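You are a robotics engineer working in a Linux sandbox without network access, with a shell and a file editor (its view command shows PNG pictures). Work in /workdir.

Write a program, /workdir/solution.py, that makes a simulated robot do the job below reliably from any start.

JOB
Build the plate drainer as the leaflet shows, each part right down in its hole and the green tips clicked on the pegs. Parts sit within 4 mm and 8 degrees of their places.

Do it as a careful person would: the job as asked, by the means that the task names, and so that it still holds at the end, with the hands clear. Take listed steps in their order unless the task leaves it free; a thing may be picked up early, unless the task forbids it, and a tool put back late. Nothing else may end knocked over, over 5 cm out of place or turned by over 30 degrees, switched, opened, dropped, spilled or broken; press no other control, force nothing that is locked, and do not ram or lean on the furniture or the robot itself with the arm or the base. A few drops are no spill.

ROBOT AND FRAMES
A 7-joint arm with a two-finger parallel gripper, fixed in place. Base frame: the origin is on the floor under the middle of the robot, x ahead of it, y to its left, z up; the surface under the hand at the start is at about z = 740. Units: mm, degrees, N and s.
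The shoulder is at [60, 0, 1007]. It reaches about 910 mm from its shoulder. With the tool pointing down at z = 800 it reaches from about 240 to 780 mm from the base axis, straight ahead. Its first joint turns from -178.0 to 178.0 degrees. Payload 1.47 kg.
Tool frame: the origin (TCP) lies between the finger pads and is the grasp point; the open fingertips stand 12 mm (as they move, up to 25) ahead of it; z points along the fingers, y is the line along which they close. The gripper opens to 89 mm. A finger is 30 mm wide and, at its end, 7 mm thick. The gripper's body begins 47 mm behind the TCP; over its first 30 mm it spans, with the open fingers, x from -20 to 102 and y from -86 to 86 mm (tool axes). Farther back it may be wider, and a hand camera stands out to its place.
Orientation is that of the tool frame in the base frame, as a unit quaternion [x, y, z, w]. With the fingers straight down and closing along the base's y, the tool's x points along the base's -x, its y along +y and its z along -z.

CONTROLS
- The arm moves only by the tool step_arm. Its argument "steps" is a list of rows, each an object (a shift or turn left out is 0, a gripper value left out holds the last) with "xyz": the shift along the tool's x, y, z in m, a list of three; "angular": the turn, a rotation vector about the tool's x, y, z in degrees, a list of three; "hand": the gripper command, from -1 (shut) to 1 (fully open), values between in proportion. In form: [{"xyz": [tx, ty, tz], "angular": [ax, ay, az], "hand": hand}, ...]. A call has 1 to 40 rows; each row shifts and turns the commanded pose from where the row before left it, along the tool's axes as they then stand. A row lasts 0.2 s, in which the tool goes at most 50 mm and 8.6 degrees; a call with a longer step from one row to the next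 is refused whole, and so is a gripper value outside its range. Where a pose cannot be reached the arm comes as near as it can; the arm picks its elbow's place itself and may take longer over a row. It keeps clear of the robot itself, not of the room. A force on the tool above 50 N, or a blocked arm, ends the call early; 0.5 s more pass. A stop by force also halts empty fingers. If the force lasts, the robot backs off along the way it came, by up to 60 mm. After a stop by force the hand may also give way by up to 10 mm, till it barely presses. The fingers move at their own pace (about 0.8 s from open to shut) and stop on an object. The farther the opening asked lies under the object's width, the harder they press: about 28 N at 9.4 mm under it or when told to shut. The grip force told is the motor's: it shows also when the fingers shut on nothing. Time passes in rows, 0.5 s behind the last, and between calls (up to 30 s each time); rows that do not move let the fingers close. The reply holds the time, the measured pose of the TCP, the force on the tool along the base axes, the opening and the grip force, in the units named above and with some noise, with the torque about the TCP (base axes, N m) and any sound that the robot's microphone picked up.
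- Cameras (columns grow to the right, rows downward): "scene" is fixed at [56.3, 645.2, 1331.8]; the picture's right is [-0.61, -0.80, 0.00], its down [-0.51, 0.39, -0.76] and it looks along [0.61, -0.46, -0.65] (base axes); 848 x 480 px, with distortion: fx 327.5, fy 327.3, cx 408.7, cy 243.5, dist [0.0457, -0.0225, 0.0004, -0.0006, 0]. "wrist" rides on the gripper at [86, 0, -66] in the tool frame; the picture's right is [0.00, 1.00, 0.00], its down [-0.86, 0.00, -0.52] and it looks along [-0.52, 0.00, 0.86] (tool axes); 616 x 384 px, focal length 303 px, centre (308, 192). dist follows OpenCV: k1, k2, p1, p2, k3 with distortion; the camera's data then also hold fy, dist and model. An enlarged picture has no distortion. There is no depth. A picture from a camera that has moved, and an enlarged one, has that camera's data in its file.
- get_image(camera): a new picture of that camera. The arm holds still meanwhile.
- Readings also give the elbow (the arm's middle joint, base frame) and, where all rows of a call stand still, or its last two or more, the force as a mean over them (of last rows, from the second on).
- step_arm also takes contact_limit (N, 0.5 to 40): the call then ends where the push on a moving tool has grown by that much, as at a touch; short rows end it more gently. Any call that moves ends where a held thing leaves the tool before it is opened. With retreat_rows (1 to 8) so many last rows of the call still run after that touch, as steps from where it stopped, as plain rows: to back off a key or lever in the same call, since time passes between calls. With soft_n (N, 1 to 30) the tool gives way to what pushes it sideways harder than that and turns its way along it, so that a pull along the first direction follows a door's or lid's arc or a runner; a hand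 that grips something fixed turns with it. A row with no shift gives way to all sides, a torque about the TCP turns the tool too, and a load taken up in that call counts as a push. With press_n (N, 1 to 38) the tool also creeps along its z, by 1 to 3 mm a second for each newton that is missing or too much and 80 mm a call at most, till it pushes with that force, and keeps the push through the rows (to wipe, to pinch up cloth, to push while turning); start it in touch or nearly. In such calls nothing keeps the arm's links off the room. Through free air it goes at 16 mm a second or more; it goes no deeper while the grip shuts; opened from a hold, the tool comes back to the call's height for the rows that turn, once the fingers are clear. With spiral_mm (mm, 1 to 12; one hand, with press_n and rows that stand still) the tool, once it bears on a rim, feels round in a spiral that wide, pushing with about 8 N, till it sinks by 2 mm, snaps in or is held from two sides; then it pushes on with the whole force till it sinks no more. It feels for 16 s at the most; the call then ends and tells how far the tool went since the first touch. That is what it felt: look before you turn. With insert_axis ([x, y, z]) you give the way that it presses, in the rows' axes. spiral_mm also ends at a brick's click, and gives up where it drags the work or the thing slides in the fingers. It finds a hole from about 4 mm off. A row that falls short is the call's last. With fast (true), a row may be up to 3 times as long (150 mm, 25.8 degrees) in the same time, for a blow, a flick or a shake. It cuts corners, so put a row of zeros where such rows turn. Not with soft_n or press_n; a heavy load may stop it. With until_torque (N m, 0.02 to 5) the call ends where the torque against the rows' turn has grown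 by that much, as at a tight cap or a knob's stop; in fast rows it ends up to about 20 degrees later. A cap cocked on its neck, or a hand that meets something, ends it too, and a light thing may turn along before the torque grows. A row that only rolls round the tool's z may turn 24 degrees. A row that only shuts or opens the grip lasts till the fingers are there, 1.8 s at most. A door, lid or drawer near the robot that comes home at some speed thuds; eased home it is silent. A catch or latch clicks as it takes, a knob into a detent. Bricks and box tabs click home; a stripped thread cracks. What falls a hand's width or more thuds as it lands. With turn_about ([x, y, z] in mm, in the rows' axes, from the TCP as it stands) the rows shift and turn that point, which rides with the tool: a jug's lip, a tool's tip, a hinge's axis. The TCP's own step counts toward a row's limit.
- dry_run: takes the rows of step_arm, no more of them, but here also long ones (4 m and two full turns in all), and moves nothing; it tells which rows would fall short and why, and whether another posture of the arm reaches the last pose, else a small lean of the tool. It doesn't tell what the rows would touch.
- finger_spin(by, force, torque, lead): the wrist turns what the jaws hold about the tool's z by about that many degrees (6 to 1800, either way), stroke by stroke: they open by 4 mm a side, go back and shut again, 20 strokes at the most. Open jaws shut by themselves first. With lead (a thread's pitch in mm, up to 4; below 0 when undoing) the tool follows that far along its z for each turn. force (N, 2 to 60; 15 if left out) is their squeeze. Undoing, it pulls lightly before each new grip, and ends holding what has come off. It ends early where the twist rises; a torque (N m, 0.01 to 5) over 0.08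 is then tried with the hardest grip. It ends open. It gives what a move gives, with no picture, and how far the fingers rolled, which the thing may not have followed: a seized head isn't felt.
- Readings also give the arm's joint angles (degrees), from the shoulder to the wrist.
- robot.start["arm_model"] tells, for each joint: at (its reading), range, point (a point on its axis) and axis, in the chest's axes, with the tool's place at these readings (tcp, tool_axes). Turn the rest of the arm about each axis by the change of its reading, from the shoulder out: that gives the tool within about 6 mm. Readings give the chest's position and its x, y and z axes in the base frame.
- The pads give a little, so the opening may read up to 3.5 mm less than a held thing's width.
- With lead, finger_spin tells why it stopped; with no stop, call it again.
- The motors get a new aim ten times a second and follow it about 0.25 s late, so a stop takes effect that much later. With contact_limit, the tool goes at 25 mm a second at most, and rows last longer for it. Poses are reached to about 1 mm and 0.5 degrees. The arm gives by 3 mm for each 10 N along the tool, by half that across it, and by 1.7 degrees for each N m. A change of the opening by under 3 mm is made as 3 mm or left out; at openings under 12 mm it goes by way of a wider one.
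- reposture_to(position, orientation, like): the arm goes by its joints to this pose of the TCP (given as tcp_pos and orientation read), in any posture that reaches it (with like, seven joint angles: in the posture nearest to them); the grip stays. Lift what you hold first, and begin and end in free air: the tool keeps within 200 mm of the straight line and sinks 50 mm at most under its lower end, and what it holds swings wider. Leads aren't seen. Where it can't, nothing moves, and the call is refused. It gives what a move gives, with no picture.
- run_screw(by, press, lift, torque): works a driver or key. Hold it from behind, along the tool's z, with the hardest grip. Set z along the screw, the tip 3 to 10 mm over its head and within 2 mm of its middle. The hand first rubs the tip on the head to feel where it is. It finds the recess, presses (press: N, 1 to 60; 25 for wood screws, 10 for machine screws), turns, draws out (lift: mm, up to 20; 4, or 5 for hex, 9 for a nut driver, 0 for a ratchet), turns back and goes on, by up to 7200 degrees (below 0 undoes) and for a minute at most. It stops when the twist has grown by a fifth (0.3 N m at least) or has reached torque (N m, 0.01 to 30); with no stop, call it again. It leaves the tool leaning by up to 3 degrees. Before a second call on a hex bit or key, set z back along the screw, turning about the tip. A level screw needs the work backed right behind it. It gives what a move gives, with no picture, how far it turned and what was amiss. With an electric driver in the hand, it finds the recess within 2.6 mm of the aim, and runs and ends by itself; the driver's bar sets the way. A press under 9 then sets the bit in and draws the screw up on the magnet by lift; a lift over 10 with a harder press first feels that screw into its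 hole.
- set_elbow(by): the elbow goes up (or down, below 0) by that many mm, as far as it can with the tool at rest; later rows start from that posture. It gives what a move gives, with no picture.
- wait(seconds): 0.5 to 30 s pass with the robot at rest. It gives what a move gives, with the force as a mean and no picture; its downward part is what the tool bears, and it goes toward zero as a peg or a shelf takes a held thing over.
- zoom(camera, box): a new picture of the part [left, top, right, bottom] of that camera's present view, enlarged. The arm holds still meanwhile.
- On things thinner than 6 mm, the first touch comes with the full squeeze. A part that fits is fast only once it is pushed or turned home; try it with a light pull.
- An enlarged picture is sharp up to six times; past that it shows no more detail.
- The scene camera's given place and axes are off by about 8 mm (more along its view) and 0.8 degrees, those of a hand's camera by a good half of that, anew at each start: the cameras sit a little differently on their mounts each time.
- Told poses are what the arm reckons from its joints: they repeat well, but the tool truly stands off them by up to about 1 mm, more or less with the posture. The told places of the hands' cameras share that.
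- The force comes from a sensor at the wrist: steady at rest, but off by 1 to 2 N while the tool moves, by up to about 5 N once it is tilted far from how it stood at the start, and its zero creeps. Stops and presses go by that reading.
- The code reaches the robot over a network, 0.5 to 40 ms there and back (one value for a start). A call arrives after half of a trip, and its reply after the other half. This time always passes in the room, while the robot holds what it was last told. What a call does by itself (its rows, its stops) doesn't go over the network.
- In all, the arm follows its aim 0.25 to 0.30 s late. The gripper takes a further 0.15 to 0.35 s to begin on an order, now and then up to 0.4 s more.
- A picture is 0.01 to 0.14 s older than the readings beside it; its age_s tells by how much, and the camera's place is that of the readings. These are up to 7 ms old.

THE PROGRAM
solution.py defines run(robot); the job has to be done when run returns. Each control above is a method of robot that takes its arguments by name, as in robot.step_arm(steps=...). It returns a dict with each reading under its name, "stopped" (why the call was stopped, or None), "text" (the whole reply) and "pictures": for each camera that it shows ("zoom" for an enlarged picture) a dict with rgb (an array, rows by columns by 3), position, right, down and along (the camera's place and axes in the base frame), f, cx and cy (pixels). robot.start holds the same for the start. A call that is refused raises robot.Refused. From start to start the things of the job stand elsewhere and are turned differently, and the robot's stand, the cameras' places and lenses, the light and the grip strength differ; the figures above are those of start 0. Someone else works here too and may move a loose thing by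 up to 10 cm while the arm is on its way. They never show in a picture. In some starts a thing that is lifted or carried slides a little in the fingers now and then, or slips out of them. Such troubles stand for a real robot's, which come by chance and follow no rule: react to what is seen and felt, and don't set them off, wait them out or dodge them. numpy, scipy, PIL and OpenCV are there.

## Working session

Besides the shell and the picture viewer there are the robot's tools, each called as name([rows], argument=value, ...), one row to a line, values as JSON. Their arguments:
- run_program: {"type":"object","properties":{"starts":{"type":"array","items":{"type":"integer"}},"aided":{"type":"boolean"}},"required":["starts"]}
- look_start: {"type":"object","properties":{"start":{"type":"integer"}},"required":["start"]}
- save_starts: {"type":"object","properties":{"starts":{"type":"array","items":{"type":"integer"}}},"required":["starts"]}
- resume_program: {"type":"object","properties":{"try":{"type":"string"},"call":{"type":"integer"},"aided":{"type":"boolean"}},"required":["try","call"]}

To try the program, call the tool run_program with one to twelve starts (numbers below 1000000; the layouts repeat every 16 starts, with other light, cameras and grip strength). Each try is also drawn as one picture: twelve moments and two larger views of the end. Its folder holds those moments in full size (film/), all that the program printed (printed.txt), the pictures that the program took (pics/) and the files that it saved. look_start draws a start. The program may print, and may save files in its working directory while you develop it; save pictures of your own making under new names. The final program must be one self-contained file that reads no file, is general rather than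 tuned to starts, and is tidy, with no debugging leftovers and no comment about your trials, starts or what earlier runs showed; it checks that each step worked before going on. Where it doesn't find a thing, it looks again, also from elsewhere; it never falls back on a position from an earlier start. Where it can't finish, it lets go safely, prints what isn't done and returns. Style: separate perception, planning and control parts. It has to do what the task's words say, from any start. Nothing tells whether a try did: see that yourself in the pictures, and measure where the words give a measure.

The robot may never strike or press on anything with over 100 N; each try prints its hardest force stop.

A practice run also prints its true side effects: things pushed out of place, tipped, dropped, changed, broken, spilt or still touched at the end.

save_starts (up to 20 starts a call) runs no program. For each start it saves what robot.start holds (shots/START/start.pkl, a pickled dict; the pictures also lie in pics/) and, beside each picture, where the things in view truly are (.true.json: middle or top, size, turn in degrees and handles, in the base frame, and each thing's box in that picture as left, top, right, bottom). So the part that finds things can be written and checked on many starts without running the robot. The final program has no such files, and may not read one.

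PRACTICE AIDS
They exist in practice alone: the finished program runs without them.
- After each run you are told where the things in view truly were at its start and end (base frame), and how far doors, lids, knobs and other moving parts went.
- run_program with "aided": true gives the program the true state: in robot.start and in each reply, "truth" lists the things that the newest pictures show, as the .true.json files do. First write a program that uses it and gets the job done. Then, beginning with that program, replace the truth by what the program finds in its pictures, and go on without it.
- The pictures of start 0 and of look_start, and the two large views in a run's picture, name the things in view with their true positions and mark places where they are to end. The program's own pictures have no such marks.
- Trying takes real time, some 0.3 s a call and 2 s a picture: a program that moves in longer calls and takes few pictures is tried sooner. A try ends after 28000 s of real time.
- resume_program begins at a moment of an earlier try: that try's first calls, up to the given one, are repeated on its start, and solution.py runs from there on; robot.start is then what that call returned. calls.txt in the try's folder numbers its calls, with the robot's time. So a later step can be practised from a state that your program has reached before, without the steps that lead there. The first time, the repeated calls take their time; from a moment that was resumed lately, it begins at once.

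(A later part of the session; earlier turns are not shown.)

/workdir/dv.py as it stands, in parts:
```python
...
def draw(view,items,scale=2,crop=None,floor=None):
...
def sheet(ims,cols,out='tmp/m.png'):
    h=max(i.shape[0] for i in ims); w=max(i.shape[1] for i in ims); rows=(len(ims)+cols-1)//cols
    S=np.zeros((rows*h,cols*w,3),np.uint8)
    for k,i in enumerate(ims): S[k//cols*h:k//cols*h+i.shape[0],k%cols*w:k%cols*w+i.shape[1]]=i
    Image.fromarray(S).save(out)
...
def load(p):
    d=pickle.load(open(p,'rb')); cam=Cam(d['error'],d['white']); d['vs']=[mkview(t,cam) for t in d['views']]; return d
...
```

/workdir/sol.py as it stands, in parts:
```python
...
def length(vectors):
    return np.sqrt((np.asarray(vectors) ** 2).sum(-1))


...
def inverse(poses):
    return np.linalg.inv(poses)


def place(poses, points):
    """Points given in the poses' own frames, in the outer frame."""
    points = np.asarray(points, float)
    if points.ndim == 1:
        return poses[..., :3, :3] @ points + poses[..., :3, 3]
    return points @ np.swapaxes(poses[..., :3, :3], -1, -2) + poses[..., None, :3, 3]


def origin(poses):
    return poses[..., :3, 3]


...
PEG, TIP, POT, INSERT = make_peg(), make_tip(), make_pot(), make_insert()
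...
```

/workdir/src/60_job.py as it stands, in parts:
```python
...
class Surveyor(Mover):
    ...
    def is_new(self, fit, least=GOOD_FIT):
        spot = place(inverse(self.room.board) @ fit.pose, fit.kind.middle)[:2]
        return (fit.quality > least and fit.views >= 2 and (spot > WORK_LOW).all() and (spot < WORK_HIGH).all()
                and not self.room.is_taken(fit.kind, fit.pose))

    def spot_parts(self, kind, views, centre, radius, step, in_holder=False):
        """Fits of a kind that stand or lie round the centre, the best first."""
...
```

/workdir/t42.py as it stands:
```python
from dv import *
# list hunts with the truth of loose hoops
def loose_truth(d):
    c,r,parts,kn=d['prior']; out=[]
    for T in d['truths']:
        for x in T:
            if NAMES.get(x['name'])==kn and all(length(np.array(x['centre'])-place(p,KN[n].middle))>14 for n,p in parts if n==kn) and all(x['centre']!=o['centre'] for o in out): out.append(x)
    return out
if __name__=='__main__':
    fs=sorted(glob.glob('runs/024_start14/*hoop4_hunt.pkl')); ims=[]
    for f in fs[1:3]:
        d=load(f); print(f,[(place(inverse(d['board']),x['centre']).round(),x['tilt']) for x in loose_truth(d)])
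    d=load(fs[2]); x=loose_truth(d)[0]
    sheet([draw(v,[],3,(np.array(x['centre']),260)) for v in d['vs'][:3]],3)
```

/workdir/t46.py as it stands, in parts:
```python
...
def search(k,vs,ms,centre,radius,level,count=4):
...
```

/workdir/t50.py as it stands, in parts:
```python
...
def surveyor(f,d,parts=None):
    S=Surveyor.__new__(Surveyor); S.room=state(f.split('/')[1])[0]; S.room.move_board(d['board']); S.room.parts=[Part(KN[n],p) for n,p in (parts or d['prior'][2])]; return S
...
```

View /workdir/tmp/m.png

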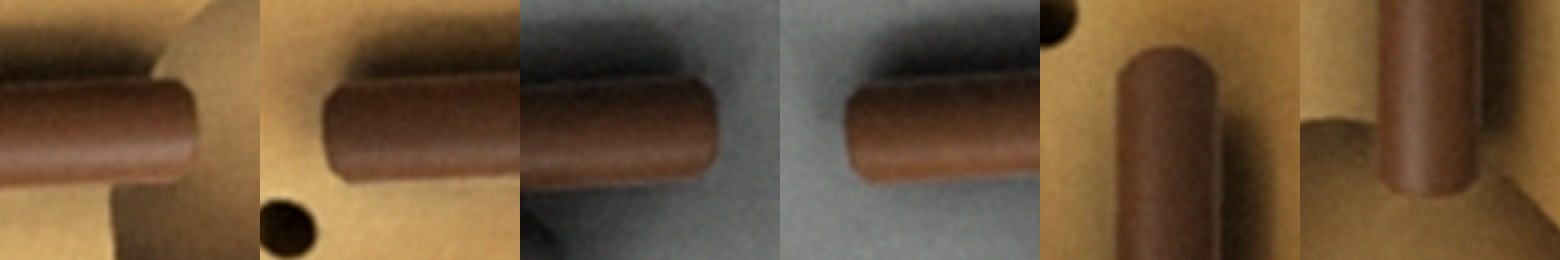

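```bash
cd /workdir && python3 - <<'E'
from dv import *
import re
for run in sorted(glob.glob('runs/027_*')):
    t=open(run+'/log.txt').read(); tilts={}
    for f in sorted(glob.glob(run+'/*tip?_*.pkl')):
        d=pickle.load(open(f,'rb'))
        for T in d.get('truths') or []:
            for x in T:
                if x['name']=='glass peg':
                    y=place(inverse(d['board']),x['centre'])
                    if abs(y[0]-68)<6 and y[2]>35: tilts[1+round((120-y[1])/80)]=x['tilt']
    sn={b[:5]:'snap' in b for b in t.split('\n== ')[1:] if b.startswith('tip')}
    print(run,dict(sorted(tilts.items())),sn)
    for k in range(1,5):
        fs=sorted(glob.glob(run+f'/*peg{k}_pick.pkl')); m=re.search(rf'DROP peg {k} \[(.*?)\]',t)
        if len(fs)>1 and m:
            d=pickle.load(open(fs[1] if len(fs)==2 else fs[-1],'rb')); p=inverse(d['board'])@d['items'][0][1]; drop=np.array(m[1].split(),float)
            if abs(p[2,2])<.5: print('  peg',k,len(fs),'foot dist %.0f top dist %.0f'%(length((origin(p)-drop)[:2]),length((place(p,115*Z)-drop)[:2])))
E
```

```text
runs/027_start0 {1: 180, 2: 0, 3: 0, 4: 0} {'tip 1': False, 'tip 2': True, 'tip 3': True, 'tip 4': True}
  peg 1 2 foot dist 48 top dist 73
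  peg 4 2 foot dist 2 top dist 113
runs/027_start11 {1: 0, 2: 0, 3: 0, 4: 180} {'tip 1': True, 'tip 2': True, 'tip 3': True, 'tip 4': False}
  peg 2 2 foot dist 70 top dist 46
  peg 3 3 foot dist 113 top dist 80
  peg 4 2 foot dist 349 top dist 247
runs/027_start13 {1: 0, 2: 0, 3: 0, 4: 0} {'tip 1': True, 'tip 2': True, 'tip 3': True, 'tip 4': True}
  peg 3 2 foot dist 15 top dist 130
runs/027_start6 {1: 180, 2: 0, 3: 0, 4: 180} {'tip 1': False, 'tip 2': True, 'tip 3': False}
  peg 1 2 foot dist 93 top dist 28
  peg 4 2 foot dist 93 top dist 22
```

```bash
cd /workdir && python3 - <<'E'
from t50 import *
fs=sorted(glob.glob('runs/027_start6/*tip3_hunt.pkl')); d=load(fs[4]); S=surveyor(fs[4],d); c,r,_,kn=d['prior']
print([(place(inverse(d['board']),x['centre']).round(),x['tilt']) for x in loose_truth(d)])
print([(round(f.quality,2),f.views,place(inverse(d['board'])@f.pose,TIP.middle).round(),S.is_new(f,0)) for f in S.spot_parts(TIP,d['vs'],c,r,6.0)])
sheet([draw(v,[],3,(np.array([427,299,762.]),130)) for v in d['vs']],3)
E
```

```text
[(array([ -38., -109.,   -7.]), 0)]
[(np.float64(0.98), 3, array([-162., -394.,  -14.]), False), (np.float64(0.46), 1, array([ -31., -119.,   11.]), False), (np.float64(0.35), 1, array([ 200., -295.,  -26.]), False), (np.float64(0.34), 1, array([ 198., -295.,  -27.]), False)]
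```

View /workdir/tmp/m.png

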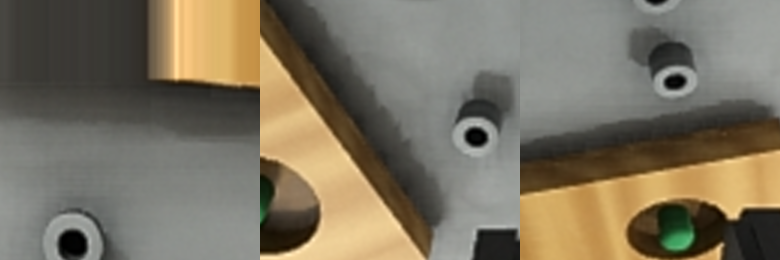

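```bash
cd /workdir && wc -l src/*.py && cat src/10_geometry.py src/20_kit.py
```

```text
   211 src/10_geometry.py
   263 src/20_kit.py
   602 src/30_perception.py
   422 src/40_planning.py
   176 src/50_control.py
   226 src/60_job.py
   334 src/70_build.py
  2234 total
"""Builds the plate drainer: pegs, green tips, tall hoops, low hoops, pot, drain insert.

Lengths are mm, angles degrees. A pose is a 4 x 4 matrix in the base frame; most
helpers also take stacks of poses.
"""
from contextlib import suppress
from copy import copy
from functools import partial

import cv2
import numpy as np
from scipy.ndimage import gaussian_filter, maximum_filter
from scipy.optimize import least_squares
from scipy.spatial.transform import Rotation

# =============================================================================
# Geometry
# =============================================================================

X, Y, Z = np.eye(3)
NOWHERE = np.zeros(3)


class Trouble(Exception):
    """A step that could not be done."""


def length(vectors):
    return np.sqrt((np.asarray(vectors) ** 2).sum(-1))


def unit(vectors):
    return vectors / (length(vectors)[..., None] + 1e-12)


def wrap(angle):
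    return (angle + 180.0) % 360.0 - 180.0


def angle_between(a, b):
    return np.degrees(np.arccos(np.clip((unit(a) * unit(b)).sum(-1), -1, 1)))


def heading(vectors):
    return np.degrees(np.arctan2(vectors[..., 1], vectors[..., 0]))


def shift(offsets):
    offsets = np.asarray(offsets, float)
    poses = np.tile(np.eye(4), offsets.shape[:-1] + (1, 1))
    poses[..., :3, 3] = offsets
    return poses


def turn(axis, angles=1.0):
    """Turns by rotation vectors, or about one axis by each of the angles."""
    vectors = np.asarray(angles, float)[..., None] * np.asarray(axis, float)
    poses = shift(np.zeros(vectors.shape))
    matrices = Rotation.from_rotvec(vectors.reshape(-1, 3), degrees=True).as_matrix()
    poses[..., :3, :3] = matrices.reshape(vectors.shape + (3,))
    return poses


def turn_of(poses):
    vectors = Rotation.from_matrix(poses[..., :3, :3].reshape(-1, 3, 3)).as_rotvec(degrees=True)
    return vectors.reshape(poses.shape[:-2] + (3,))


def swing(a, b):
    """Rotation vector of the smallest turn from direction a to direction b."""
    return unit(np.cross(a, b)) * angle_between(a, b)[..., None]


def pose_from(axes, position):
    left, _, right = np.linalg.svd(np.array(axes, float).T)
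    pose = shift(position)
    pose[:3, :3] = left @ right
    return pose


def inverse(poses):
    return np.linalg.inv(poses)


def place(poses, points):
    """Points given in the poses' own frames, in the outer frame."""
    points = np.asarray(points, float)
    if points.ndim == 1:
        return poses[..., :3, :3] @ points + poses[..., :3, 3]
    return points @ np.swapaxes(poses[..., :3, :3], -1, -2) + poses[..., None, :3, 3]


def origin(poses):
    return poses[..., :3, 3]


def axis_z(poses):
    return poses[..., :3, 2]


def lattice(*values):
    """Every combination of the values, one to a row."""
    return np.stack(np.meshgrid(*values, indexing="ij"), -1).reshape(-1, len(values)).astype(float)


def span(first, last, step):
    return np.linspace(first, last, int(np.ceil(abs(last - first) / step)) + 1)


def variants(pose, frame, x=(0,), y=(0,), z=(0,), about_x=(0,), about_y=(0,)):
    """The pose under every combination of these shifts and turns in the frame."""
    moves = lattice(x, y, z, about_x, about_y, [0])
    return frame @ shift(moves[:, :3]) @ turn(moves[:, 3:]) @ inverse(frame) @ pose


def along(corners, step):
    """Evenly spread points on a line through the corners, with their directions and spacing."""
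    corners = np.asarray(corners, float)
    way = np.r_[0, np.cumsum(length(np.diff(corners, axis=0)))]
    count = max(1, round(way[-1] / step))
    marks = (np.arange(count) + 0.5) * way[-1] / count
    points = np.column_stack([np.interp(marks, way, column) for column in corners.T])
    directions = unit(np.diff(corners, axis=0))[np.searchsorted(way, marks) - 1]
    return points, directions, way[-1] / count


def circle(radius, height, count, centre=(0, 0)):
    angles = np.radians(np.arange(count) * 360.0 / count)
    return np.column_stack([centre[0] + radius * np.cos(angles), centre[1] + radius * np.sin(angles),
                            np.full(count, height)])


def box_distance(points, low, high):
    """Signed distance of points from an axis-parallel box."""
    out = np.maximum(low - points, points - high)
    return length(np.maximum(out, 0)) + np.minimum(out.max(-1), 0)


class Outline:
    """The lines along which a thing shows edges, as samples in its own frame.

    A sample is a point of a centre line, its direction and the radius of the rounding
    about it. The edge lies where the line of sight grazes that rounding. It counts while
    its outward normal lies within two bounds and its face is turned to the camera.
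    """

    def __init__(self, table=np.zeros((0, 17))):
        self.table = table
        self.point, self.direction, self.bound_a, self.bound_b, self.face = (
            table[:, 3 * i:3 * i + 3] for i in range(5))
        self.radius, self.weight = table[:, 15], table[:, 16]

    def __add__(self, other):
        return Outline(np.vstack([self.table, other.table]))

    @classmethod
    def of(cls, points, directions, weight, radius=0.0, bounds=(NOWHERE, NOWHERE), face=NOWHERE):
        vectors = [np.broadcast_to(v, points.shape) for v in (points, directions, *bounds, face)]
        return cls(np.column_stack(vectors + [np.full(len(points), v) for v in (radius, weight)]))

    @classmethod
    def rod(cls, corners, radius, step):
        points, directions, spacing = along(corners, step)
        return cls.of(points, directions, spacing, radius) + cls.of(points, -directions, spacing, radius)

    @classmethod
    def rim(cls, radius, height, way, count, rounding=0.0, bend=(0, 90)):
        """The end of a turned part, as far as it is on the silhouette; way is Z or -Z. Round the rim,
        the surface turns from facing outward toward way, between the two angles of bend."""
        points = circle(radius - rounding, height - way[2] * rounding, count)
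        outward = circle(1, 0, count)
        bounds = [np.cos(angle) * outward + np.sin(angle) * way for angle in np.radians(np.add(bend, (90, -90)))]
        sides = [cls.of(points, sign * np.cross(Z, outward), 2 * np.pi * radius / count, rounding, bounds)
                 for sign in (1, -1)]
        return sides[0] + sides[1]

    @classmethod
    def ring(cls, radius, height, face, count, centre=(0, 0)):
        """A sharp round edge on a flat face."""
        return cls.of(circle(radius, height, count, centre), np.cross(Z, circle(1, 0, count)),
                      2 * np.pi * radius / count, face=face)

    @classmethod
    def rectangle(cls, low, high, step):
        """Sharp straight edges on the face z = 0."""
        corners = [(x, y, 0) for x, y in (low, (high[0], low[1]), high, (low[0], high[1]), low)]
        return cls.of(*along(corners, step), face=Z)

    def moved(self, pose):
        vectors = [v @ pose[:3, :3].T for v in (self.direction, self.bound_a, self.bound_b, self.face)]
        return Outline(np.column_stack([place(pose, self.point), *vectors, self.radius, self.weight]))

    def thinned(self, count):
        share = max(1.0, len(self.table) / count)
        table = self.table[np.arange(0, len(self.table) - 0.5, share).astype(int)].copy()
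        table[:, 16] *= share
        return Outline(table)

    def seen_from(self, eyes):
        """Edge points, their outward normals and their visible lengths (0 where unseen)."""
        sight = self.point - eyes[..., None, :]
        normals = np.cross(self.direction, sight)
        aside = length(normals) + 1e-9
        normals /= aside[..., None]
        seen = (((normals * self.bound_a).sum(-1) >= 0) & ((normals * self.bound_b).sum(-1) >= 0)
                & ((sight * self.face).sum(-1) <= 0) & (aside > 1.1 * self.radius))
        grazed = self.radius / np.sqrt(np.maximum(1 - (self.radius / aside) ** 2, 0.1))
        points = self.point + grazed[..., None] * normals
        return points, normals, seen * self.weight * aside / length(sight)


# =============================================================================
# The kit and the hand: sizes and shapes
# =============================================================================

TABLE_GUESS = 740.0
BOARD_HALF = np.array([105.0, 170.0])
BOARD_THICKNESS = 26.0
# The part of the table round the board in which the hand may work; walls stand beyond.
WORK_LOW, WORK_HIGH = np.array([-260.0, -720.0]), np.array([500.0, 720.0])
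MAT_HALF = np.array([165.0, 440.0])
MAT_THICKNESS = 10.0
HOLE_DEPTH = 18.5
HOOP_HALF, WIRE = 40.0, 6.0
HOLDER_HEIGHT = 16.0
RACK_PITCH, RACK_HALF = 33.0, np.array([57.0, 116.0])
LEAFLET_HALF, LEAFLET_HEIGHT, LEAFLET_SLOPE = 210.0, 297.0, 60.0

# Seats in the board's frame: origin amid its top, x toward the peg row, y away from the recess.
PEG_SEATS = [(68.0, y) for y in (-120.0, -40.0, 40.0, 120.0)]
HOOP_SEATS = [(-40.0, 145.0 - 30.0 * i) for i in range(7)]
POT_SEAT = (-40.0, -115.0)
HOOP_HOLES = [(x + side * HOOP_HALF, y) for x, y in HOOP_SEATS for side in (-1, 1)]
HOLES = np.array([(x, y, 0.0) for x, y in HOOP_HOLES + PEG_SEATS])

DOWN = turn(X, 180.0)
CAMERA_IN_TOOL = pose_from([(0, 1, 0), (-0.856, 0, -0.517), (-0.517, 0, 0.856)], (86.5, 0, -66.7))
FIELD_OF_VIEW = np.array([0.95, 0.6])  # tangents, across and down the picture
WIDEST = 88.8
PAD_HALF = 15.0


def fingertip(opening):
    """How far the fingertips stand ahead of the TCP; the fingers swing on 55 mm links."""
    return np.sqrt(55.0 ** 2 - (opening / 2 - 8.2) ** 2) - 29.4


def finger_boxes(opening):
    """Pads first, then the bars and links behind them, as (low, high) corners in the tool frame."""
    gap, tip = opening / 2, fingertip(opening)
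    boxes = []
    for half, inner, outer, back, front in ((PAD_HALF, gap, gap + 7, 42, 0), (9, gap + 7, gap + 14.5, 40, 11),
                                            (15, gap, gap + 18, 58, 36), (15, gap, gap + 35, 66, 52),
                                            (12, 0, gap + 55, 105, 62)):
        boxes += [((-half, inner, tip - back), (half, outer, tip - front)),
                  ((-half, -outer, tip - back), (half, -inner, tip - front))]
    return np.array(boxes, float)


BODY_BOXES = np.array([((-27, -58, -100), (27, 58, -47)), ((-40, -58, -170), (40, 58, -100)),
                       ((66, -16, -90), (108, 16, -46)), ((30, -8, -145), (85, 8, -75)),
                       ((-68, -25, -160), (-35, 25, -90)), ((-50, -50, -290), (50, 50, -170))], float)


class Grasp:
    """A way to hold a part: the tool's pose in the part's frame, the width held and the opening
    with which the fingers come and go. The pads bear about a point on a rod of the part. To its
    cost comes that of a poor view when the part is to be seated."""

    def __init__(self, pose, width, opening, cost=0.0, point=NOWHERE, rod=Z, poor_view=0.0):
        self.pose, self.width, self.opening, self.cost = pose, width, opening, cost
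        self.point, self.rod, self.poor_view = point, rod, poor_view

    def narrowed(self):
        narrow = copy(self)
        narrow.opening, narrow.cost = self.width + 6, self.cost + 4
        return narrow


def end_grasps(level, width, opening, sideways=(0,), cost=0.0):
    """Hold something round along z from above, with the fingertips down to level."""
    return [Grasp(shift(level * Z) @ DOWN @ turn(Y, tilt) @ shift((aside, 0, -fingertip(width))), width, opening,
                  cost + abs(tilt) / 30 + abs(aside) / 10, (level + 10) * Z)
            for tilt, aside in lattice((0, -15, 15, -30, 30), sideways)]


def side_grasps(level, width, opening, depth, cost=0.0, tilts=(45, 60, 75, 90, 105, 120, 135, 150)):
    """Hold something round along z about level, the pads' leading corner depth past its axis.
    The tool is tilted from the z axis, with its camera to either side."""
    grasps = []
    for tilt, flip in lattice(tilts, (0, 180)):
        sin, cos = np.sin(np.radians(tilt)), np.cos(np.radians(tilt))
        # The axis crosses the pad from its leading side edge to its end, or to its other side edge.
        start = depth * cos / sin
        end = -np.copysign(min(depth * sin / max(abs(cos), 1e-6), 2 * PAD_HALF / sin - abs(start)), cos)
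        corner = np.array([-depth, 0, level - (start + end) / 2])
        pad_end = corner + np.copysign(PAD_HALF, cos) * np.array([cos, 0, -sin])
        pose = shift(pad_end) @ DOWN @ turn(Y, -tilt) @ turn(Z, flip) @ shift((0, 0, -fingertip(width)))
        grasps.append(Grasp(pose, width, opening, cost + tilt / 30, level * Z))
    return grasps


def hoop_grasps(height, wire):
    """By the bar, best rolled so that the camera sees both feet; else by a leg, best with the camera looking
    down along it. A flat hoop has to be taken with the very ends of the fingers."""
    grasps, bar, shallow = [], (height - wire / 2) * Z, wire / 2 - 0.8
    for roll, cost in ((10, 2.5), (20, 0.0), (32, 0.5), (45, 1.2), (60, 5.0), (90, 7.0), (120, 7.0), (150, 7.0)):
        for side, pitch in lattice((-1, 1), (-30, -15, 0, 15, 30) if roll < 50 else (-25, 0, 25)):
            pose = shift(bar) @ DOWN @ turn(X, side * roll) @ turn(Y, pitch) @ shift((9.0 - fingertip(wire)) * Z)
            grasps.append(Grasp(pose, wire, wire + 12, cost + abs(pitch) / 20, bar, X))
    rods = [(pose_from([Y, Z, X], bar), 0.0, shallow, 6.0)]
    for level, depth, cost in ((height - 30, shallow, 3.0), (height - 35, 8.0, 2.5), (16, 8.0, 5.0)):
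        rods += [(shift(side * HOOP_HALF * X) @ turn(Z, 90.0), level, depth, cost) for side in (-1, 1)]
    for rod, level, depth, cost in rods:
        for grasp in side_grasps(level, wire, wire + 14, depth, cost):
            pose = rod @ grasp.pose
            flat_sight = np.clip((angle_between(origin(pose @ CAMERA_IN_TOOL), Z) - 50) / 3, 0, 6)
            grasps.append(Grasp(pose, wire, grasp.opening, grasp.cost, place(rod, grasp.point), axis_z(rod), flat_sight))
    return grasps


def balls_along(corners, radius):
    points = along(corners, radius * 1.5)[0]
    return np.column_stack([points, np.full(len(points), radius)])


def balls_round(radius, height, size):
    points = circle(radius - size, height, int(4 * radius / size))
    return np.column_stack([points, np.full(len(points), size)])


class Bore:
    """The hollow at one end of a part. At the inner radius it is darker than at the outer, by over the gloom."""

    def __init__(self, end, inner, outer, gloom):
        self.end, self.inner, self.outer, self.gloom = end, inner, outer, gloom


class Kind:
    """A kind of thing. A part's frame has z up and its origin under the part as it stands.

    Its outline is for seeing it and its balls for keeping clear of it. The marks are heights on
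    its axis at which it has its colour; its stances are the ways it can rest on a level top. Its
    shank holds points along a straight stretch of it, which runs along z. A part of wire also has
    a centre line and a finish. For tight places, each grasp is also there with a narrow opening.
    """

    def __init__(self, name, outline, height=0.0, balls=None, grasps=(), lying=None, colour=None, marks=(),
                 spins=np.arange(0, 360, 15), feet=((0, 0, 0),), shank=(), bore=None, wire=None, finish=None):
        self.name, self.outline, self.height, self.balls = name, outline, height, balls
        self.colour, self.marks, self.bore = colour, np.outer(marks, Z), bore
        self.spins, self.feet = turn(Z, spins), np.array(feet, float)
        self.round, self.shank = len(spins) > 2, np.reshape(shank, (-1, 3))
        self.rough, self.wire, self.finish = outline.thinned(90), wire, finish
        self.middle = np.array([0, 0, height / 2])
        self.size = length(outline.point - self.middle).max()
        self.standing, self.inverted = np.eye(4), shift(height * Z) @ DOWN
        self.lying = None if lying is None else lying @ shift(-self.middle)
        grasps = list(filter(self.fits_hand, grasps))
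        for grasp in grasps:
            grasp.poor_view += 0.0 if self.shows_feet(grasp) else 8.0
        self.grasps = sorted(grasps + [grasp.narrowed() for grasp in grasps], key=lambda grasp: grasp.cost)

    def shows_feet(self, grasp):
        local = place(inverse(grasp.pose @ CAMERA_IN_TOOL), self.feet)
        return (abs(local[:, :2]) < FIELD_OF_VIEW * local[:, 2:]).all()

    def fits_hand(self, grasp):
        centres = place(inverse(grasp.pose), self.balls[:, :3])
        return all((box_distance(centres, low, high) > self.balls[:, 3] + margin).all()
                   for boxes, margin in ((BODY_BOXES, 4.0), (finger_boxes(grasp.width), -0.8))
                   for low, high in boxes)


def make_peg(radius=5.0, height=115.0):
    outline = (Outline.rod([(0, 0, 3), (0, 0, height - 3)], radius, 3.0)
               + Outline.rim(radius - 0.3, height, Z, 24, 2.0) + Outline.rim(radius - 0.3, 0, -Z, 24, 2.0))
    grasps = end_grasps(height - 28, 2 * radius, 28.0)
    for level, cost in ((height - 25, 0.0), (height / 2, 3.0), (height - 9, 5.0)):
        grasps += side_grasps(level, 2 * radius, 28.0, radius - 1.0, cost)
    return Kind("peg", outline, height, balls_along([(0, 0, 1), (0, 0, height - 1)], radius), grasps,
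                shift((0, 0, radius)) @ turn(Y, 90.0), "brown", (35, 70, 105),
                shank=lattice([0], [0], span(15, height / 2, 5)))


def make_tip(radius=9.5, height=21.8, rounding=5.5):
    outline = (Outline.rod([(0, 0, 1), (0, 0, height - rounding)], radius, 1.5)
               + Outline.rim(radius, height, Z, 32, rounding) + Outline.rim(radius, 0, -Z, 32, 1.0))
    balls = np.vstack([[(0, 0, height - radius, radius)], balls_round(radius, 2.5, 2.5)])
    grasps = (end_grasps(5.0, 2 * radius, 36.0, (0, -7, 7, -11, 11)) + end_grasps(11.5, 2 * radius, 36.0, cost=3.0)
              + side_grasps(9.0, 2 * radius, 36.0, radius - 2.0))
    for level in (-5.0, 2.0, 16.0, 22.0):
        grasps += side_grasps(level, 2 * radius, 36.0, radius - 2.0, 4.0, tilts=[90])
    return Kind("tip", outline, height, balls, grasps, shift((0, 0, radius)) @ turn(Y, 90.0), "green", (6, 15),
                bore=Bore(0.0, 2.0, 7.5, 0.4))


def make_hoop(name, height, finish, radius=WIRE / 2, bend=16.5, taper=4.0):
    quarter = np.radians(np.linspace(0, 90, 7))
    corner = np.column_stack([HOOP_HALF - bend + bend * np.cos(quarter), 0 * quarter,
                              height - radius - bend + bend * np.sin(quarter)])
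    half = np.vstack([[(HOOP_HALF, 0, taper - 1)], corner])
    wire = np.vstack([half, half[::-1] * (-1, 1, 1)])
    outline, feet = Outline.rod(wire, radius, 3.0), [(-HOOP_HALF, 0, 0), (HOOP_HALF, 0, 0)]
    point = Outline.rim(radius, taper, -Z, 16, bend=(0, 21)) + Outline.rim(radius / 2, 0, -Z, 12, bend=(21, 90))
    for foot in feet:
        outline += point.moved(shift(foot))
    return Kind(name, outline, height, balls_along(wire, radius), hoop_grasps(height, 2 * radius),
                shift((0, 0, radius)) @ turn(X, 90.0), spins=(0, 180), feet=feet,
                shank=lattice([HOOP_HALF], [0], span(10, height - 28, 6)), wire=Outline.of(*along(wire, 4.0)),
                finish=finish)


def make_pot(radius=29.0, height=95.0, wall=3.0):
    outline = (Outline.rod([(0, 0, 3), (0, 0, height)], radius, 4.0) + Outline.rim(radius, 0, -Z, 40, 2.5)
               + Outline.rim(radius, height, Z, 40) + Outline.ring(radius - wall, height, Z, 32))
    balls = [balls_round(radius, level, 3.0) for level in (3.0, height - 3)]
    balls += [balls_round(radius, level, 5.0) for level in span(14, height - 14, 12)]
    grasps = (end_grasps(height - 32, 2 * radius, 82.0) + side_grasps(height - 25, 2 * radius, 82.0, 14.0)
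              + side_grasps(28.0, 2 * radius, 82.0, 14.0, cost=2.0))
    return Kind("pot", outline, height, np.vstack(balls), grasps, shift((0, 0, radius)) @ turn(Y, 90.0),
                bore=Bore(height, radius - wall - 5, radius - wall / 2, 0.15))


def make_insert(radius=24.5, height=118.0, stem=3.5, knob=8.0, neck=98.0, disc=3.0):
    outline = (Outline.rim(radius, 0, -Z, 40) + Outline.rim(radius, disc, Z, 40)
               + Outline.rod([(0, 0, 25), (0, 0, neck - 5)], stem, 4.0) + Outline.rim(knob, neck, -Z, 20, 2.0)
               + Outline.rod([(0, 0, neck + 2), (0, 0, height - 3)], knob, 3.0)
               + Outline.rim(knob, height, Z, 20, 3.0))
    balls = np.vstack([balls_round(radius, 3.0, 3.0), balls_along([(0, 0, 3), (0, 0, neck)], stem),
                       [(0, 0, neck + knob, knob), (0, 0, height - knob, knob)]])
    grasps = (end_grasps(neck + 2, 2 * knob, 40.0) + side_grasps(height - 10, 2 * knob, 40.0, knob - 2.0)
              + side_grasps(50.0, 2 * stem, 32.0, 9.0, cost=2.0))
    droop = np.degrees(np.arcsin((radius - knob) / (height - 5)))
    return Kind("insert", outline, height, balls, grasps,
                shift((0, 0, (radius + knob) / 2 - 0.3)) @ turn(Y, 90.0 + droop), "green", (2, height - 10),
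                shank=lattice([0], [0], span(20, neck - 10, 6)))


def make_board():
    outline = Outline.rectangle(-BOARD_HALF, BOARD_HALF, 12.0) + Outline.ring(29.3, 0, Z, 24, POT_SEAT)
    for centres, radius in ((HOOP_HOLES, 3.6), (PEG_SEATS, 5.4)):
        for centre in centres:
            outline += Outline.ring(radius, 0, Z, 10, centre)
    return Kind("board", outline)


PEG, TIP, POT, INSERT = make_peg(), make_tip(), make_pot(), make_insert()
TALL_HOOP, LOW_HOOP = make_hoop("tall hoop", 108.0, "shiny"), make_hoop("low hoop", 76.0, "black")
KIT = {PEG: 4, INSERT: 1, POT: 1, TIP: 4, TALL_HOOP: 4, LOW_HOOP: 3}
HELD_UPRIGHT = (PEG, TALL_HOOP, LOW_HOOP)
BOARD = make_board()
MAT = Kind("mat", Outline.rectangle(-MAT_HALF, MAT_HALF, 20.0))
LEAFLET = Kind("leaflet", Outline.rectangle((-LEAFLET_HALF, 0), (LEAFLET_HALF, LEAFLET_HEIGHT), 15.0))


class Seat:
    """A place for a part. Its mouth lies on the board or on the part in the host seat, and the
    part goes in by depth."""

    def __init__(self, name, kind, mouth, depth=HOLE_DEPTH, host=None):
        self.name, self.kind, self.mouth, self.depth, self.host = name, kind, mouth, depth, host
        self.part = None


def leaflet_steps():
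    """The seats, in the leaflet's order."""
    pegs = [Seat(f"peg {i + 1}", PEG, (*spot, 0)) for i, spot in enumerate(PEG_SEATS[::-1])]
    tips = [Seat(f"tip {i + 1}", TIP, (0, 0, PEG.height), 12.5, peg) for i, peg in enumerate(pegs)]
    hoops = [Seat(f"hoop {i + 1}", TALL_HOOP if i < 4 else LOW_HOOP, (*spot, 0)) for i, spot in enumerate(HOOP_SEATS)]
    pot = Seat("pot", POT, (*POT_SEAT, 0))
    return pegs + tips + hoops + [pot, Seat("insert", INSERT, (0, 0, POT.height), 89.0, pot)]
```

```bash
cd /workdir && cat src/70_build.py
```

```text
class Builder(Surveyor):
    """Fetches the parts and puts them in their seats."""

    def __init__(self, robot):
        super().__init__(robot)
        self.to_do, self.failed_picks = leaflet_steps(), []

    def mouth_of(self, seat):
        """The frame of a seat's mouth, upright."""
        host = seat.host.part.pose if seat.host else self.room.board
        return shift(place(host, seat.mouth)) @ turn(Z, heading(self.room.board[:3, 0]))

    def home_of(self, seat):
        return self.mouth_of(seat) @ shift(-seat.depth * Z)

    # ---- taking and leaving

    def choose(self, seat):
        """A loose part for the seat, and how to take it: a stray, as it may be in the way; else the nearest,
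        unless another is much easier."""
        if self.missing(seat.kind):
            self.hunt(seat.kind, origin(self.arm.aim))
        loose = [part for part in self.room.parts if part.kind is seat.kind and part.seat is None]
        loose.sort(key=lambda part: (not part.stray, not part.upright, length(part.middle - origin(self.room.board))))
        best = None, Plan()
        for part in loose:
            if not (part.upright or part.seen_closely or self.inspect(part) > GOOD_FIT):
                raise Lost(part)
            plan = Planner(self.room, part, self.failed_picks).plan(self.home_of(seat), seat.depth + LOOK_GAP)
            best = (part, plan) if plan.cost < best[1].cost else best
            if plan.cost < (LAST_RESORT if part.stray else EASY):
                break
        if best[0] is None:
            raise Lost(loose[0]) if loose else Trouble(f"no {seat.kind.name} could be found")
        return best

    def close_in(self, tool, part, grasp):
        """Brings the open fingers round a part; False if they meet something on the way."""
        arm = self.arm
        if not arm.move(tool @ shift(-40 * Z), contact_limit=TOUCH):
            return False
        if grasp.width > 12 or part.upright:
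            return arm.move(tool, 10.0, contact_limit=TOUCH)
        # A thin part that lies is only gripped well with the fingertips right down on its support, or well past it.
        arm.tare()
        if not arm.move(shift(3 * Z) @ tool, 10.0, contact_limit=TOUCH):
            return False
        arm.press(2.0, 7.0)
        return True

    def take(self, part, plan):
        """Picks a part up; False if the hand can't get there, or a last look shows that it has no room."""
        arm, grasp = self.arm, plan.grasp
        in_part = inverse(part.pose) @ plan.tool
        self.straighten(40)
        arm.grip(grasp.opening)
        self.failed_picks.append(plan.tool)
        if not self.try_travel(plan.tool @ shift(-STAND_OFF * Z)):
            return False
        self.confirm(part)
        tool = part.pose @ in_part
        if self.room.hand_clearance(shift(2 * Z) @ tool @ shift(np.outer((0, -20, -40), Z)), grasp.opening, part).min() < 0:
            return False
        if not (self.close_in(tool, part, grasp) and abs(arm.grip(0.0) - grasp.width + 1) < 3):
            arm.grip(grasp.opening)
            arm.move(tool @ shift(-STAND_OFF * Z))
            raise Lost(part)
        self.failed_picks.pop()
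        # The fingers draw the part to their middle; across them it stays where it was.
        self.in_tool = shift(origin(inverse(arm.pose) @ tool) * (1, 0, 1)) @ inverse(in_part)
        self.held, self.grasp = part, grasp
        self.carry(shift(self.room.way_out(arm.aim, grasp.width, part, self.in_tool)) @ arm.aim, 10.0)
        return True

    def let_go(self):
        arm = self.arm
        self.held.pose, self.held.seen_closely, self.held = self.held_pose, False, None
        arm.grip(self.grasp.opening)
        arm.move(arm.aim @ shift(-STAND_OFF * Z), 20.0)

    def best_spin(self, pose, lift):
        """The turn of the held part about its own axis that suits that pose best, or None if none does."""
        grasp = Grasp(inverse(self.in_tool), self.grasp.width, self.grasp.opening)
        plan = Planner(self.room, self.held).hold(pose, grasp, lift, least=-3.0)
        return inverse(pose) @ plan.tool @ self.in_tool if np.isfinite(plan.cost) else None

    def put_down(self, pose):
        spin = self.best_spin(pose, 40.0)
        pose = pose if spin is None else pose @ spin
        self.travel(shift(LOOK_GAP * Z) @ pose @ inverse(self.in_tool))
        self.arm.tare()
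        self.look_in_hand([self.camera.look_at(self.held_points(), 10.0)])
        self.carry(shift(6 * Z) @ pose @ inverse(self.in_tool), contact_limit=TOUCH)
        self.arm.press(2.5, 20.0)
        self.check_hold()
        self.let_go()

    def set_aside(self):
        """Lowers the held part on a free spot as it hangs, and returns it."""
        part = self.held
        for pose in Planner(self.room, part).asides(self.held_pose):
            if self.best_spin(pose, 40.0) is not None:
                self.put_down(pose)
                return part
        raise Trouble(f"there is no room to put the {part.kind.name} down")

    # ---- seating

    def held_points(self):
        return place(self.held_pose, self.held.kind.balls[:, :3])

    def look_in_hand(self, views, doubt=1.0):
        """Finds how the held part lies in the fingers."""
        tool, pose = self.arm.pose, self.held_pose
        rod, across = pose[:3, :3] @ self.grasp.rod, tool[:3, 1]
        pads = pose_from([rod, across, np.cross(rod, across)], place(pose, self.grasp.point))
        squeeze = max(0.0, 1 - (self.arm.opening + 0.5) / self.grasp.width) if self.held.kind is TIP else 0.0
        fit = fit_in_hand(self.held.kind, views, pose, pads, doubt, squeeze)
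        if fit.quality < GOOD_FIT + 0.05:
            fit = fit_in_hand(self.held.kind, views + [self.camera.look()], pose, pads, doubt, squeeze)
        self.in_tool = inverse(tool) @ fit.pose
        return fit

    def fit_seated(self, seat, views, rise):
        """Fits the part in a seat, which may stand proud by up to rise."""
        home = self.home_of(seat)
        pivot = shift(origin(seat.host.part.pose) - origin(home)) @ home if seat.host else home
        return fit_in_seat(seat.kind, views, home, pivot, None if seat.kind is TIP else self.mouth_of(seat)[2, 3], rise)

    def fit_bearer(self, seat, views):
        """Fits what a seat is on: the board or another part."""
        if seat.host:
            return self.fit_seated(seat.host, views, PROUD if len(views) > 1 else 0)
        return refine(BOARD, views, self.room.board, (2, 2, 0.7, 0.01, 0.01, 0.1), self.mouth_of(seat))

    def look_at_mouth(self, seat, views):
        fit = self.fit_bearer(seat, views)
        if fit.quality < CLEAR_FIT and self.track_board([self.camera.look()]):
            fit = self.fit_bearer(seat, views)
        if fit.quality < POOR_FIT:
            return self.mouth_of(seat)
        if seat.host:
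            seat.host.part.pose = fit.pose
        return shift(place(fit.pose, seat.mouth)) @ turn(Z, heading(fit.pose[:3, 0]))

    def look_from_beside(self, tool, seat):
        """Where the camera would look at a part's mouth too flatly to tell its distance: a picture of it
        from a little to one side."""
        mouth = origin(self.mouth_of(seat))
        if seat.host and angle_between(origin(tool @ CAMERA_IN_TOOL) - mouth, Z) > 55:
            for beside in shift(15 * Z) @ tool @ shift(np.outer((40, -40), Y)):
                if self.room.clearance(beside[None], self.grasp.width, self.held, self.in_tool)[0] > 8:
                    if self.try_travel(beside):
                        return [self.camera.look_at(mouth[None], 35.0)]
        return []

    def line_up(self, seat, mouth, doubt):
        """Holds the part over the mouth and looks at both, anew if the part has slid far in the fingers.
        Returns the mouth's frame and the part's turn in it."""
        kind = self.held.kind
        for _ in range(3):
            spin = self.best_spin(self.home_of(seat), seat.depth + LOOK_GAP)
            if spin is None:
                raise Lost(self.set_aside())
            tool = mouth @ shift(LOOK_GAP * Z) @ spin @ inverse(self.in_tool)
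            side_views = self.look_from_beside(tool, seat)
            if not self.try_travel(tool):
                raise Lost(self.set_aside())
            expected = self.held_pose
            ends = np.vstack([place(mouth, kind.feet), place(expected, kind.feet)])
            views = [self.camera.look_at(np.vstack([ends, self.held_points()]), 14.0)]
            if kind is PEG:
                views.append(self.camera.look_at(ends, 14.0))
            self.look_in_hand(views, doubt)
            slid = inverse(expected) @ self.held_pose
            if length(origin(slid)) < 8 and length(turn_of(slid)) < 4:
                break
        return self.look_at_mouth(seat, views + side_views), spin

    def sunk(self, mouth):
        """How far the held part is in the mouth."""
        return -place(inverse(mouth) @ self.held_pose, self.held.kind.feet)[:, 2].min()

    def push_home(self, seat, mouth, snaps):
        """Pushes a part that has entered its seat; tells whether it is felt, or a tip heard, to be right down."""
        arm = self.arm

        def is_home():
            return arm.snaps > snaps if seat.kind is TIP else self.sunk(mouth) > seat.depth - PROUD

        if seat.depth - self.sunk(mouth) > 40:
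            arm.move(shift((self.sunk(mouth) - seat.depth + 5) * Z) @ arm.aim, 10.0, contact_limit=TOUCH)
        for force in CLICK_PUSHES if seat.kind is TIP else PUSHES:
            arm.press(force, seat.depth - self.sunk(mouth) + 3)
            if is_home():
                break
        arm.ease()
        return is_home()

    def look_from_high(self, seat):
        """A part that has been picked up lying may have swung in the fingers: finds out, well above its seat."""
        spin = self.best_spin(self.home_of(seat), seat.depth + LOOK_GAP)
        if spin is not None and self.try_travel(self.mouth_of(seat) @ shift(100 * Z) @ spin @ inverse(self.in_tool)):
            self.look_in_hand([self.camera.look_at(self.held_points(), 25.0)])

    def insert(self, seat):
        """Brings the held part over its seat and feels its way in; tells whether it was felt to be right down."""
        arm, mouth, doubt, snaps = self.arm, self.mouth_of(seat), 1.0, self.arm.snaps
        for asides in PECKS:
            mouth, spin = self.line_up(seat, mouth, doubt)
            arm.tare()
            for aside in asides:
                for height in (10, 5, 2.5):
                    self.carry(mouth @ shift((*aside, height)) @ spin @ inverse(self.in_tool))
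                arm.press(FIRM_FEEL if seat.kind is TIP else FEEL, 8.0)
                self.check_hold()
                if self.sunk(mouth) > 3.5 or arm.snaps > snaps:
                    home = self.push_home(seat, mouth, snaps)
                    # A tip that sticks on its peg would draw the peg out if it were lifted again.
                    least = 0.0 if seat.kind is TIP else 0.55 * seat.depth
                    if arm.snaps > snaps or least < self.sunk(mouth) < seat.depth + 8:
                        return home
                if seat.host is None and self.sunk(mouth) < 6:
                    # It stands on the board, which tells how far it sticks out of the fingers.
                    self.in_tool, doubt = inverse(arm.pose) @ shift(self.sunk(mouth) * Z) @ self.held_pose, 0.3
                self.carry(shift((10 + max(0.0, self.sunk(mouth))) * Z) @ arm.pose)
        raise Lost(self.set_aside())

    def click_with_fingertips(self, seat):
        """Pushes on a tip that the grip alone did not click; tells whether it is down now."""
        arm, snaps, part = self.arm, self.arm.snaps, seat.part
        on_top = Grasp(shift((TIP.height + 12) * Z) @ DOWN @ shift(-fingertip(0.0) * Z), 0.0, 0.0)
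        arm.grip(0.0)
        self.travel(Planner(self.room, part).hold(self.home_of(seat) @ shift(8 * Z), on_top).tool)
        arm.tare()
        arm.press(FEEL, 30.0)
        for force in FINGERTIP_PUSHES:
            arm.press(force, 5.0)
            top = place(arm.pose, fingertip(0.0) * Z)[2] - place(self.home_of(seat), TIP.height * Z)[2]
            if arm.snaps > snaps or top < 0:
                break
        arm.ease()
        arm.move(shift(STAND_OFF * Z) @ arm.aim, 20.0)
        return arm.snaps > snaps or abs(top) < PROUD

    def rise_in_seat(self, seat, views):
        """How far the pictures show a part to stand proud of its seat; inf if they don't show it there."""
        down, free = (self.fit_seated(seat, views, rise) for rise in (0, 20))
        fit = down if down.quality > free.quality - 0.03 else free
        if fit.quality < FAIR_FIT:
            return np.inf
        seat.part.pose = fit.pose
        return fit.pose[2, 3] - self.home_of(seat)[2, 3]

    def check_seat(self, seat, allowed):
        """Looks whether a part is down in its seat to within so many mm: from here, and if in doubt from
        two more sides."""
        part = seat.part
        rise = self.rise_in_seat(seat, [self.camera.look_at(part.balls()[:, :3], 15.0)])
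        if rise > allowed:
            rise = self.rise_in_seat(seat, self.look_from_round(part.middle, 200 + part.kind.size, 2,
                                                                part.kind.size + 15))
        if rise == np.inf:
            raise Lost(part)
        return rise <= allowed

    def try_seat(self, seat):
        """One go at a seat; tells whether it is filled now."""
        part, plan = self.choose(seat)
        if not self.take(part, plan):
            return False
        if plan.stopover is not None:
            self.put_down(plan.stopover)
            return False
        try:
            if not part.upright:
                self.look_from_high(seat)
            felt_home = self.insert(seat)
            self.let_go()
        except Lost:
            # If it has slipped out right over its seat, it may have dropped in.
            if length((part.middle - origin(self.home_of(seat)))[:2]) > 8:
                raise
            felt_home = False
            self.arm.move(self.arm.aim @ shift(-STAND_OFF * Z), 20.0)
        part.seat, seat.part = seat, part
        if seat.kind is not TIP:
            return self.check_seat(seat, 2 * PROUD if felt_home else PROUD)
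        for _ in range(3):
            self.check_seat(seat, seat.depth + 3)
            if felt_home or self.click_with_fingertips(seat):
                return True
        raise Trouble(f"{seat.name} does not click")

    def fill(self, seat):
        self.failed_picks = []
        for _ in range(10):
            lost = None
            try:
                if self.try_seat(seat):
                    return
            except Lost as trouble:
                lost = trouble.part
            if seat.part:
                seat.part.seat, seat.part = None, None
            if lost:
                self.relocate(lost)
        raise Trouble(f"{seat.name} could not be put in")

    def build(self):
        self.survey()
        while self.to_do:
            self.fill(self.to_do[0])
            del self.to_do[0]

    def withdraw(self):
        """Sets down what is still held, if need be right where the hand is, and lifts the hand clear."""
        if self.held:
            with suppress(Trouble):
                self.set_aside()
        if self.held:
            self.arm.move(shift((self.room.table_level - self.arm.aim[2, 3]) * Z) @ self.arm.aim, contact_limit=TOUCH)
            self.let_go()
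        self.arm.move(shift(100 * Z) @ self.arm.aim)


def run(robot):
    builder = Builder(robot)
    try:
        builder.build()
        print("The plate drainer is built.")
    except (Trouble, robot.Refused) as trouble:
        print(f"Stopped: {trouble}. Not done: {', '.join(seat.name for seat in builder.to_do)}.")
    builder.withdraw()
```

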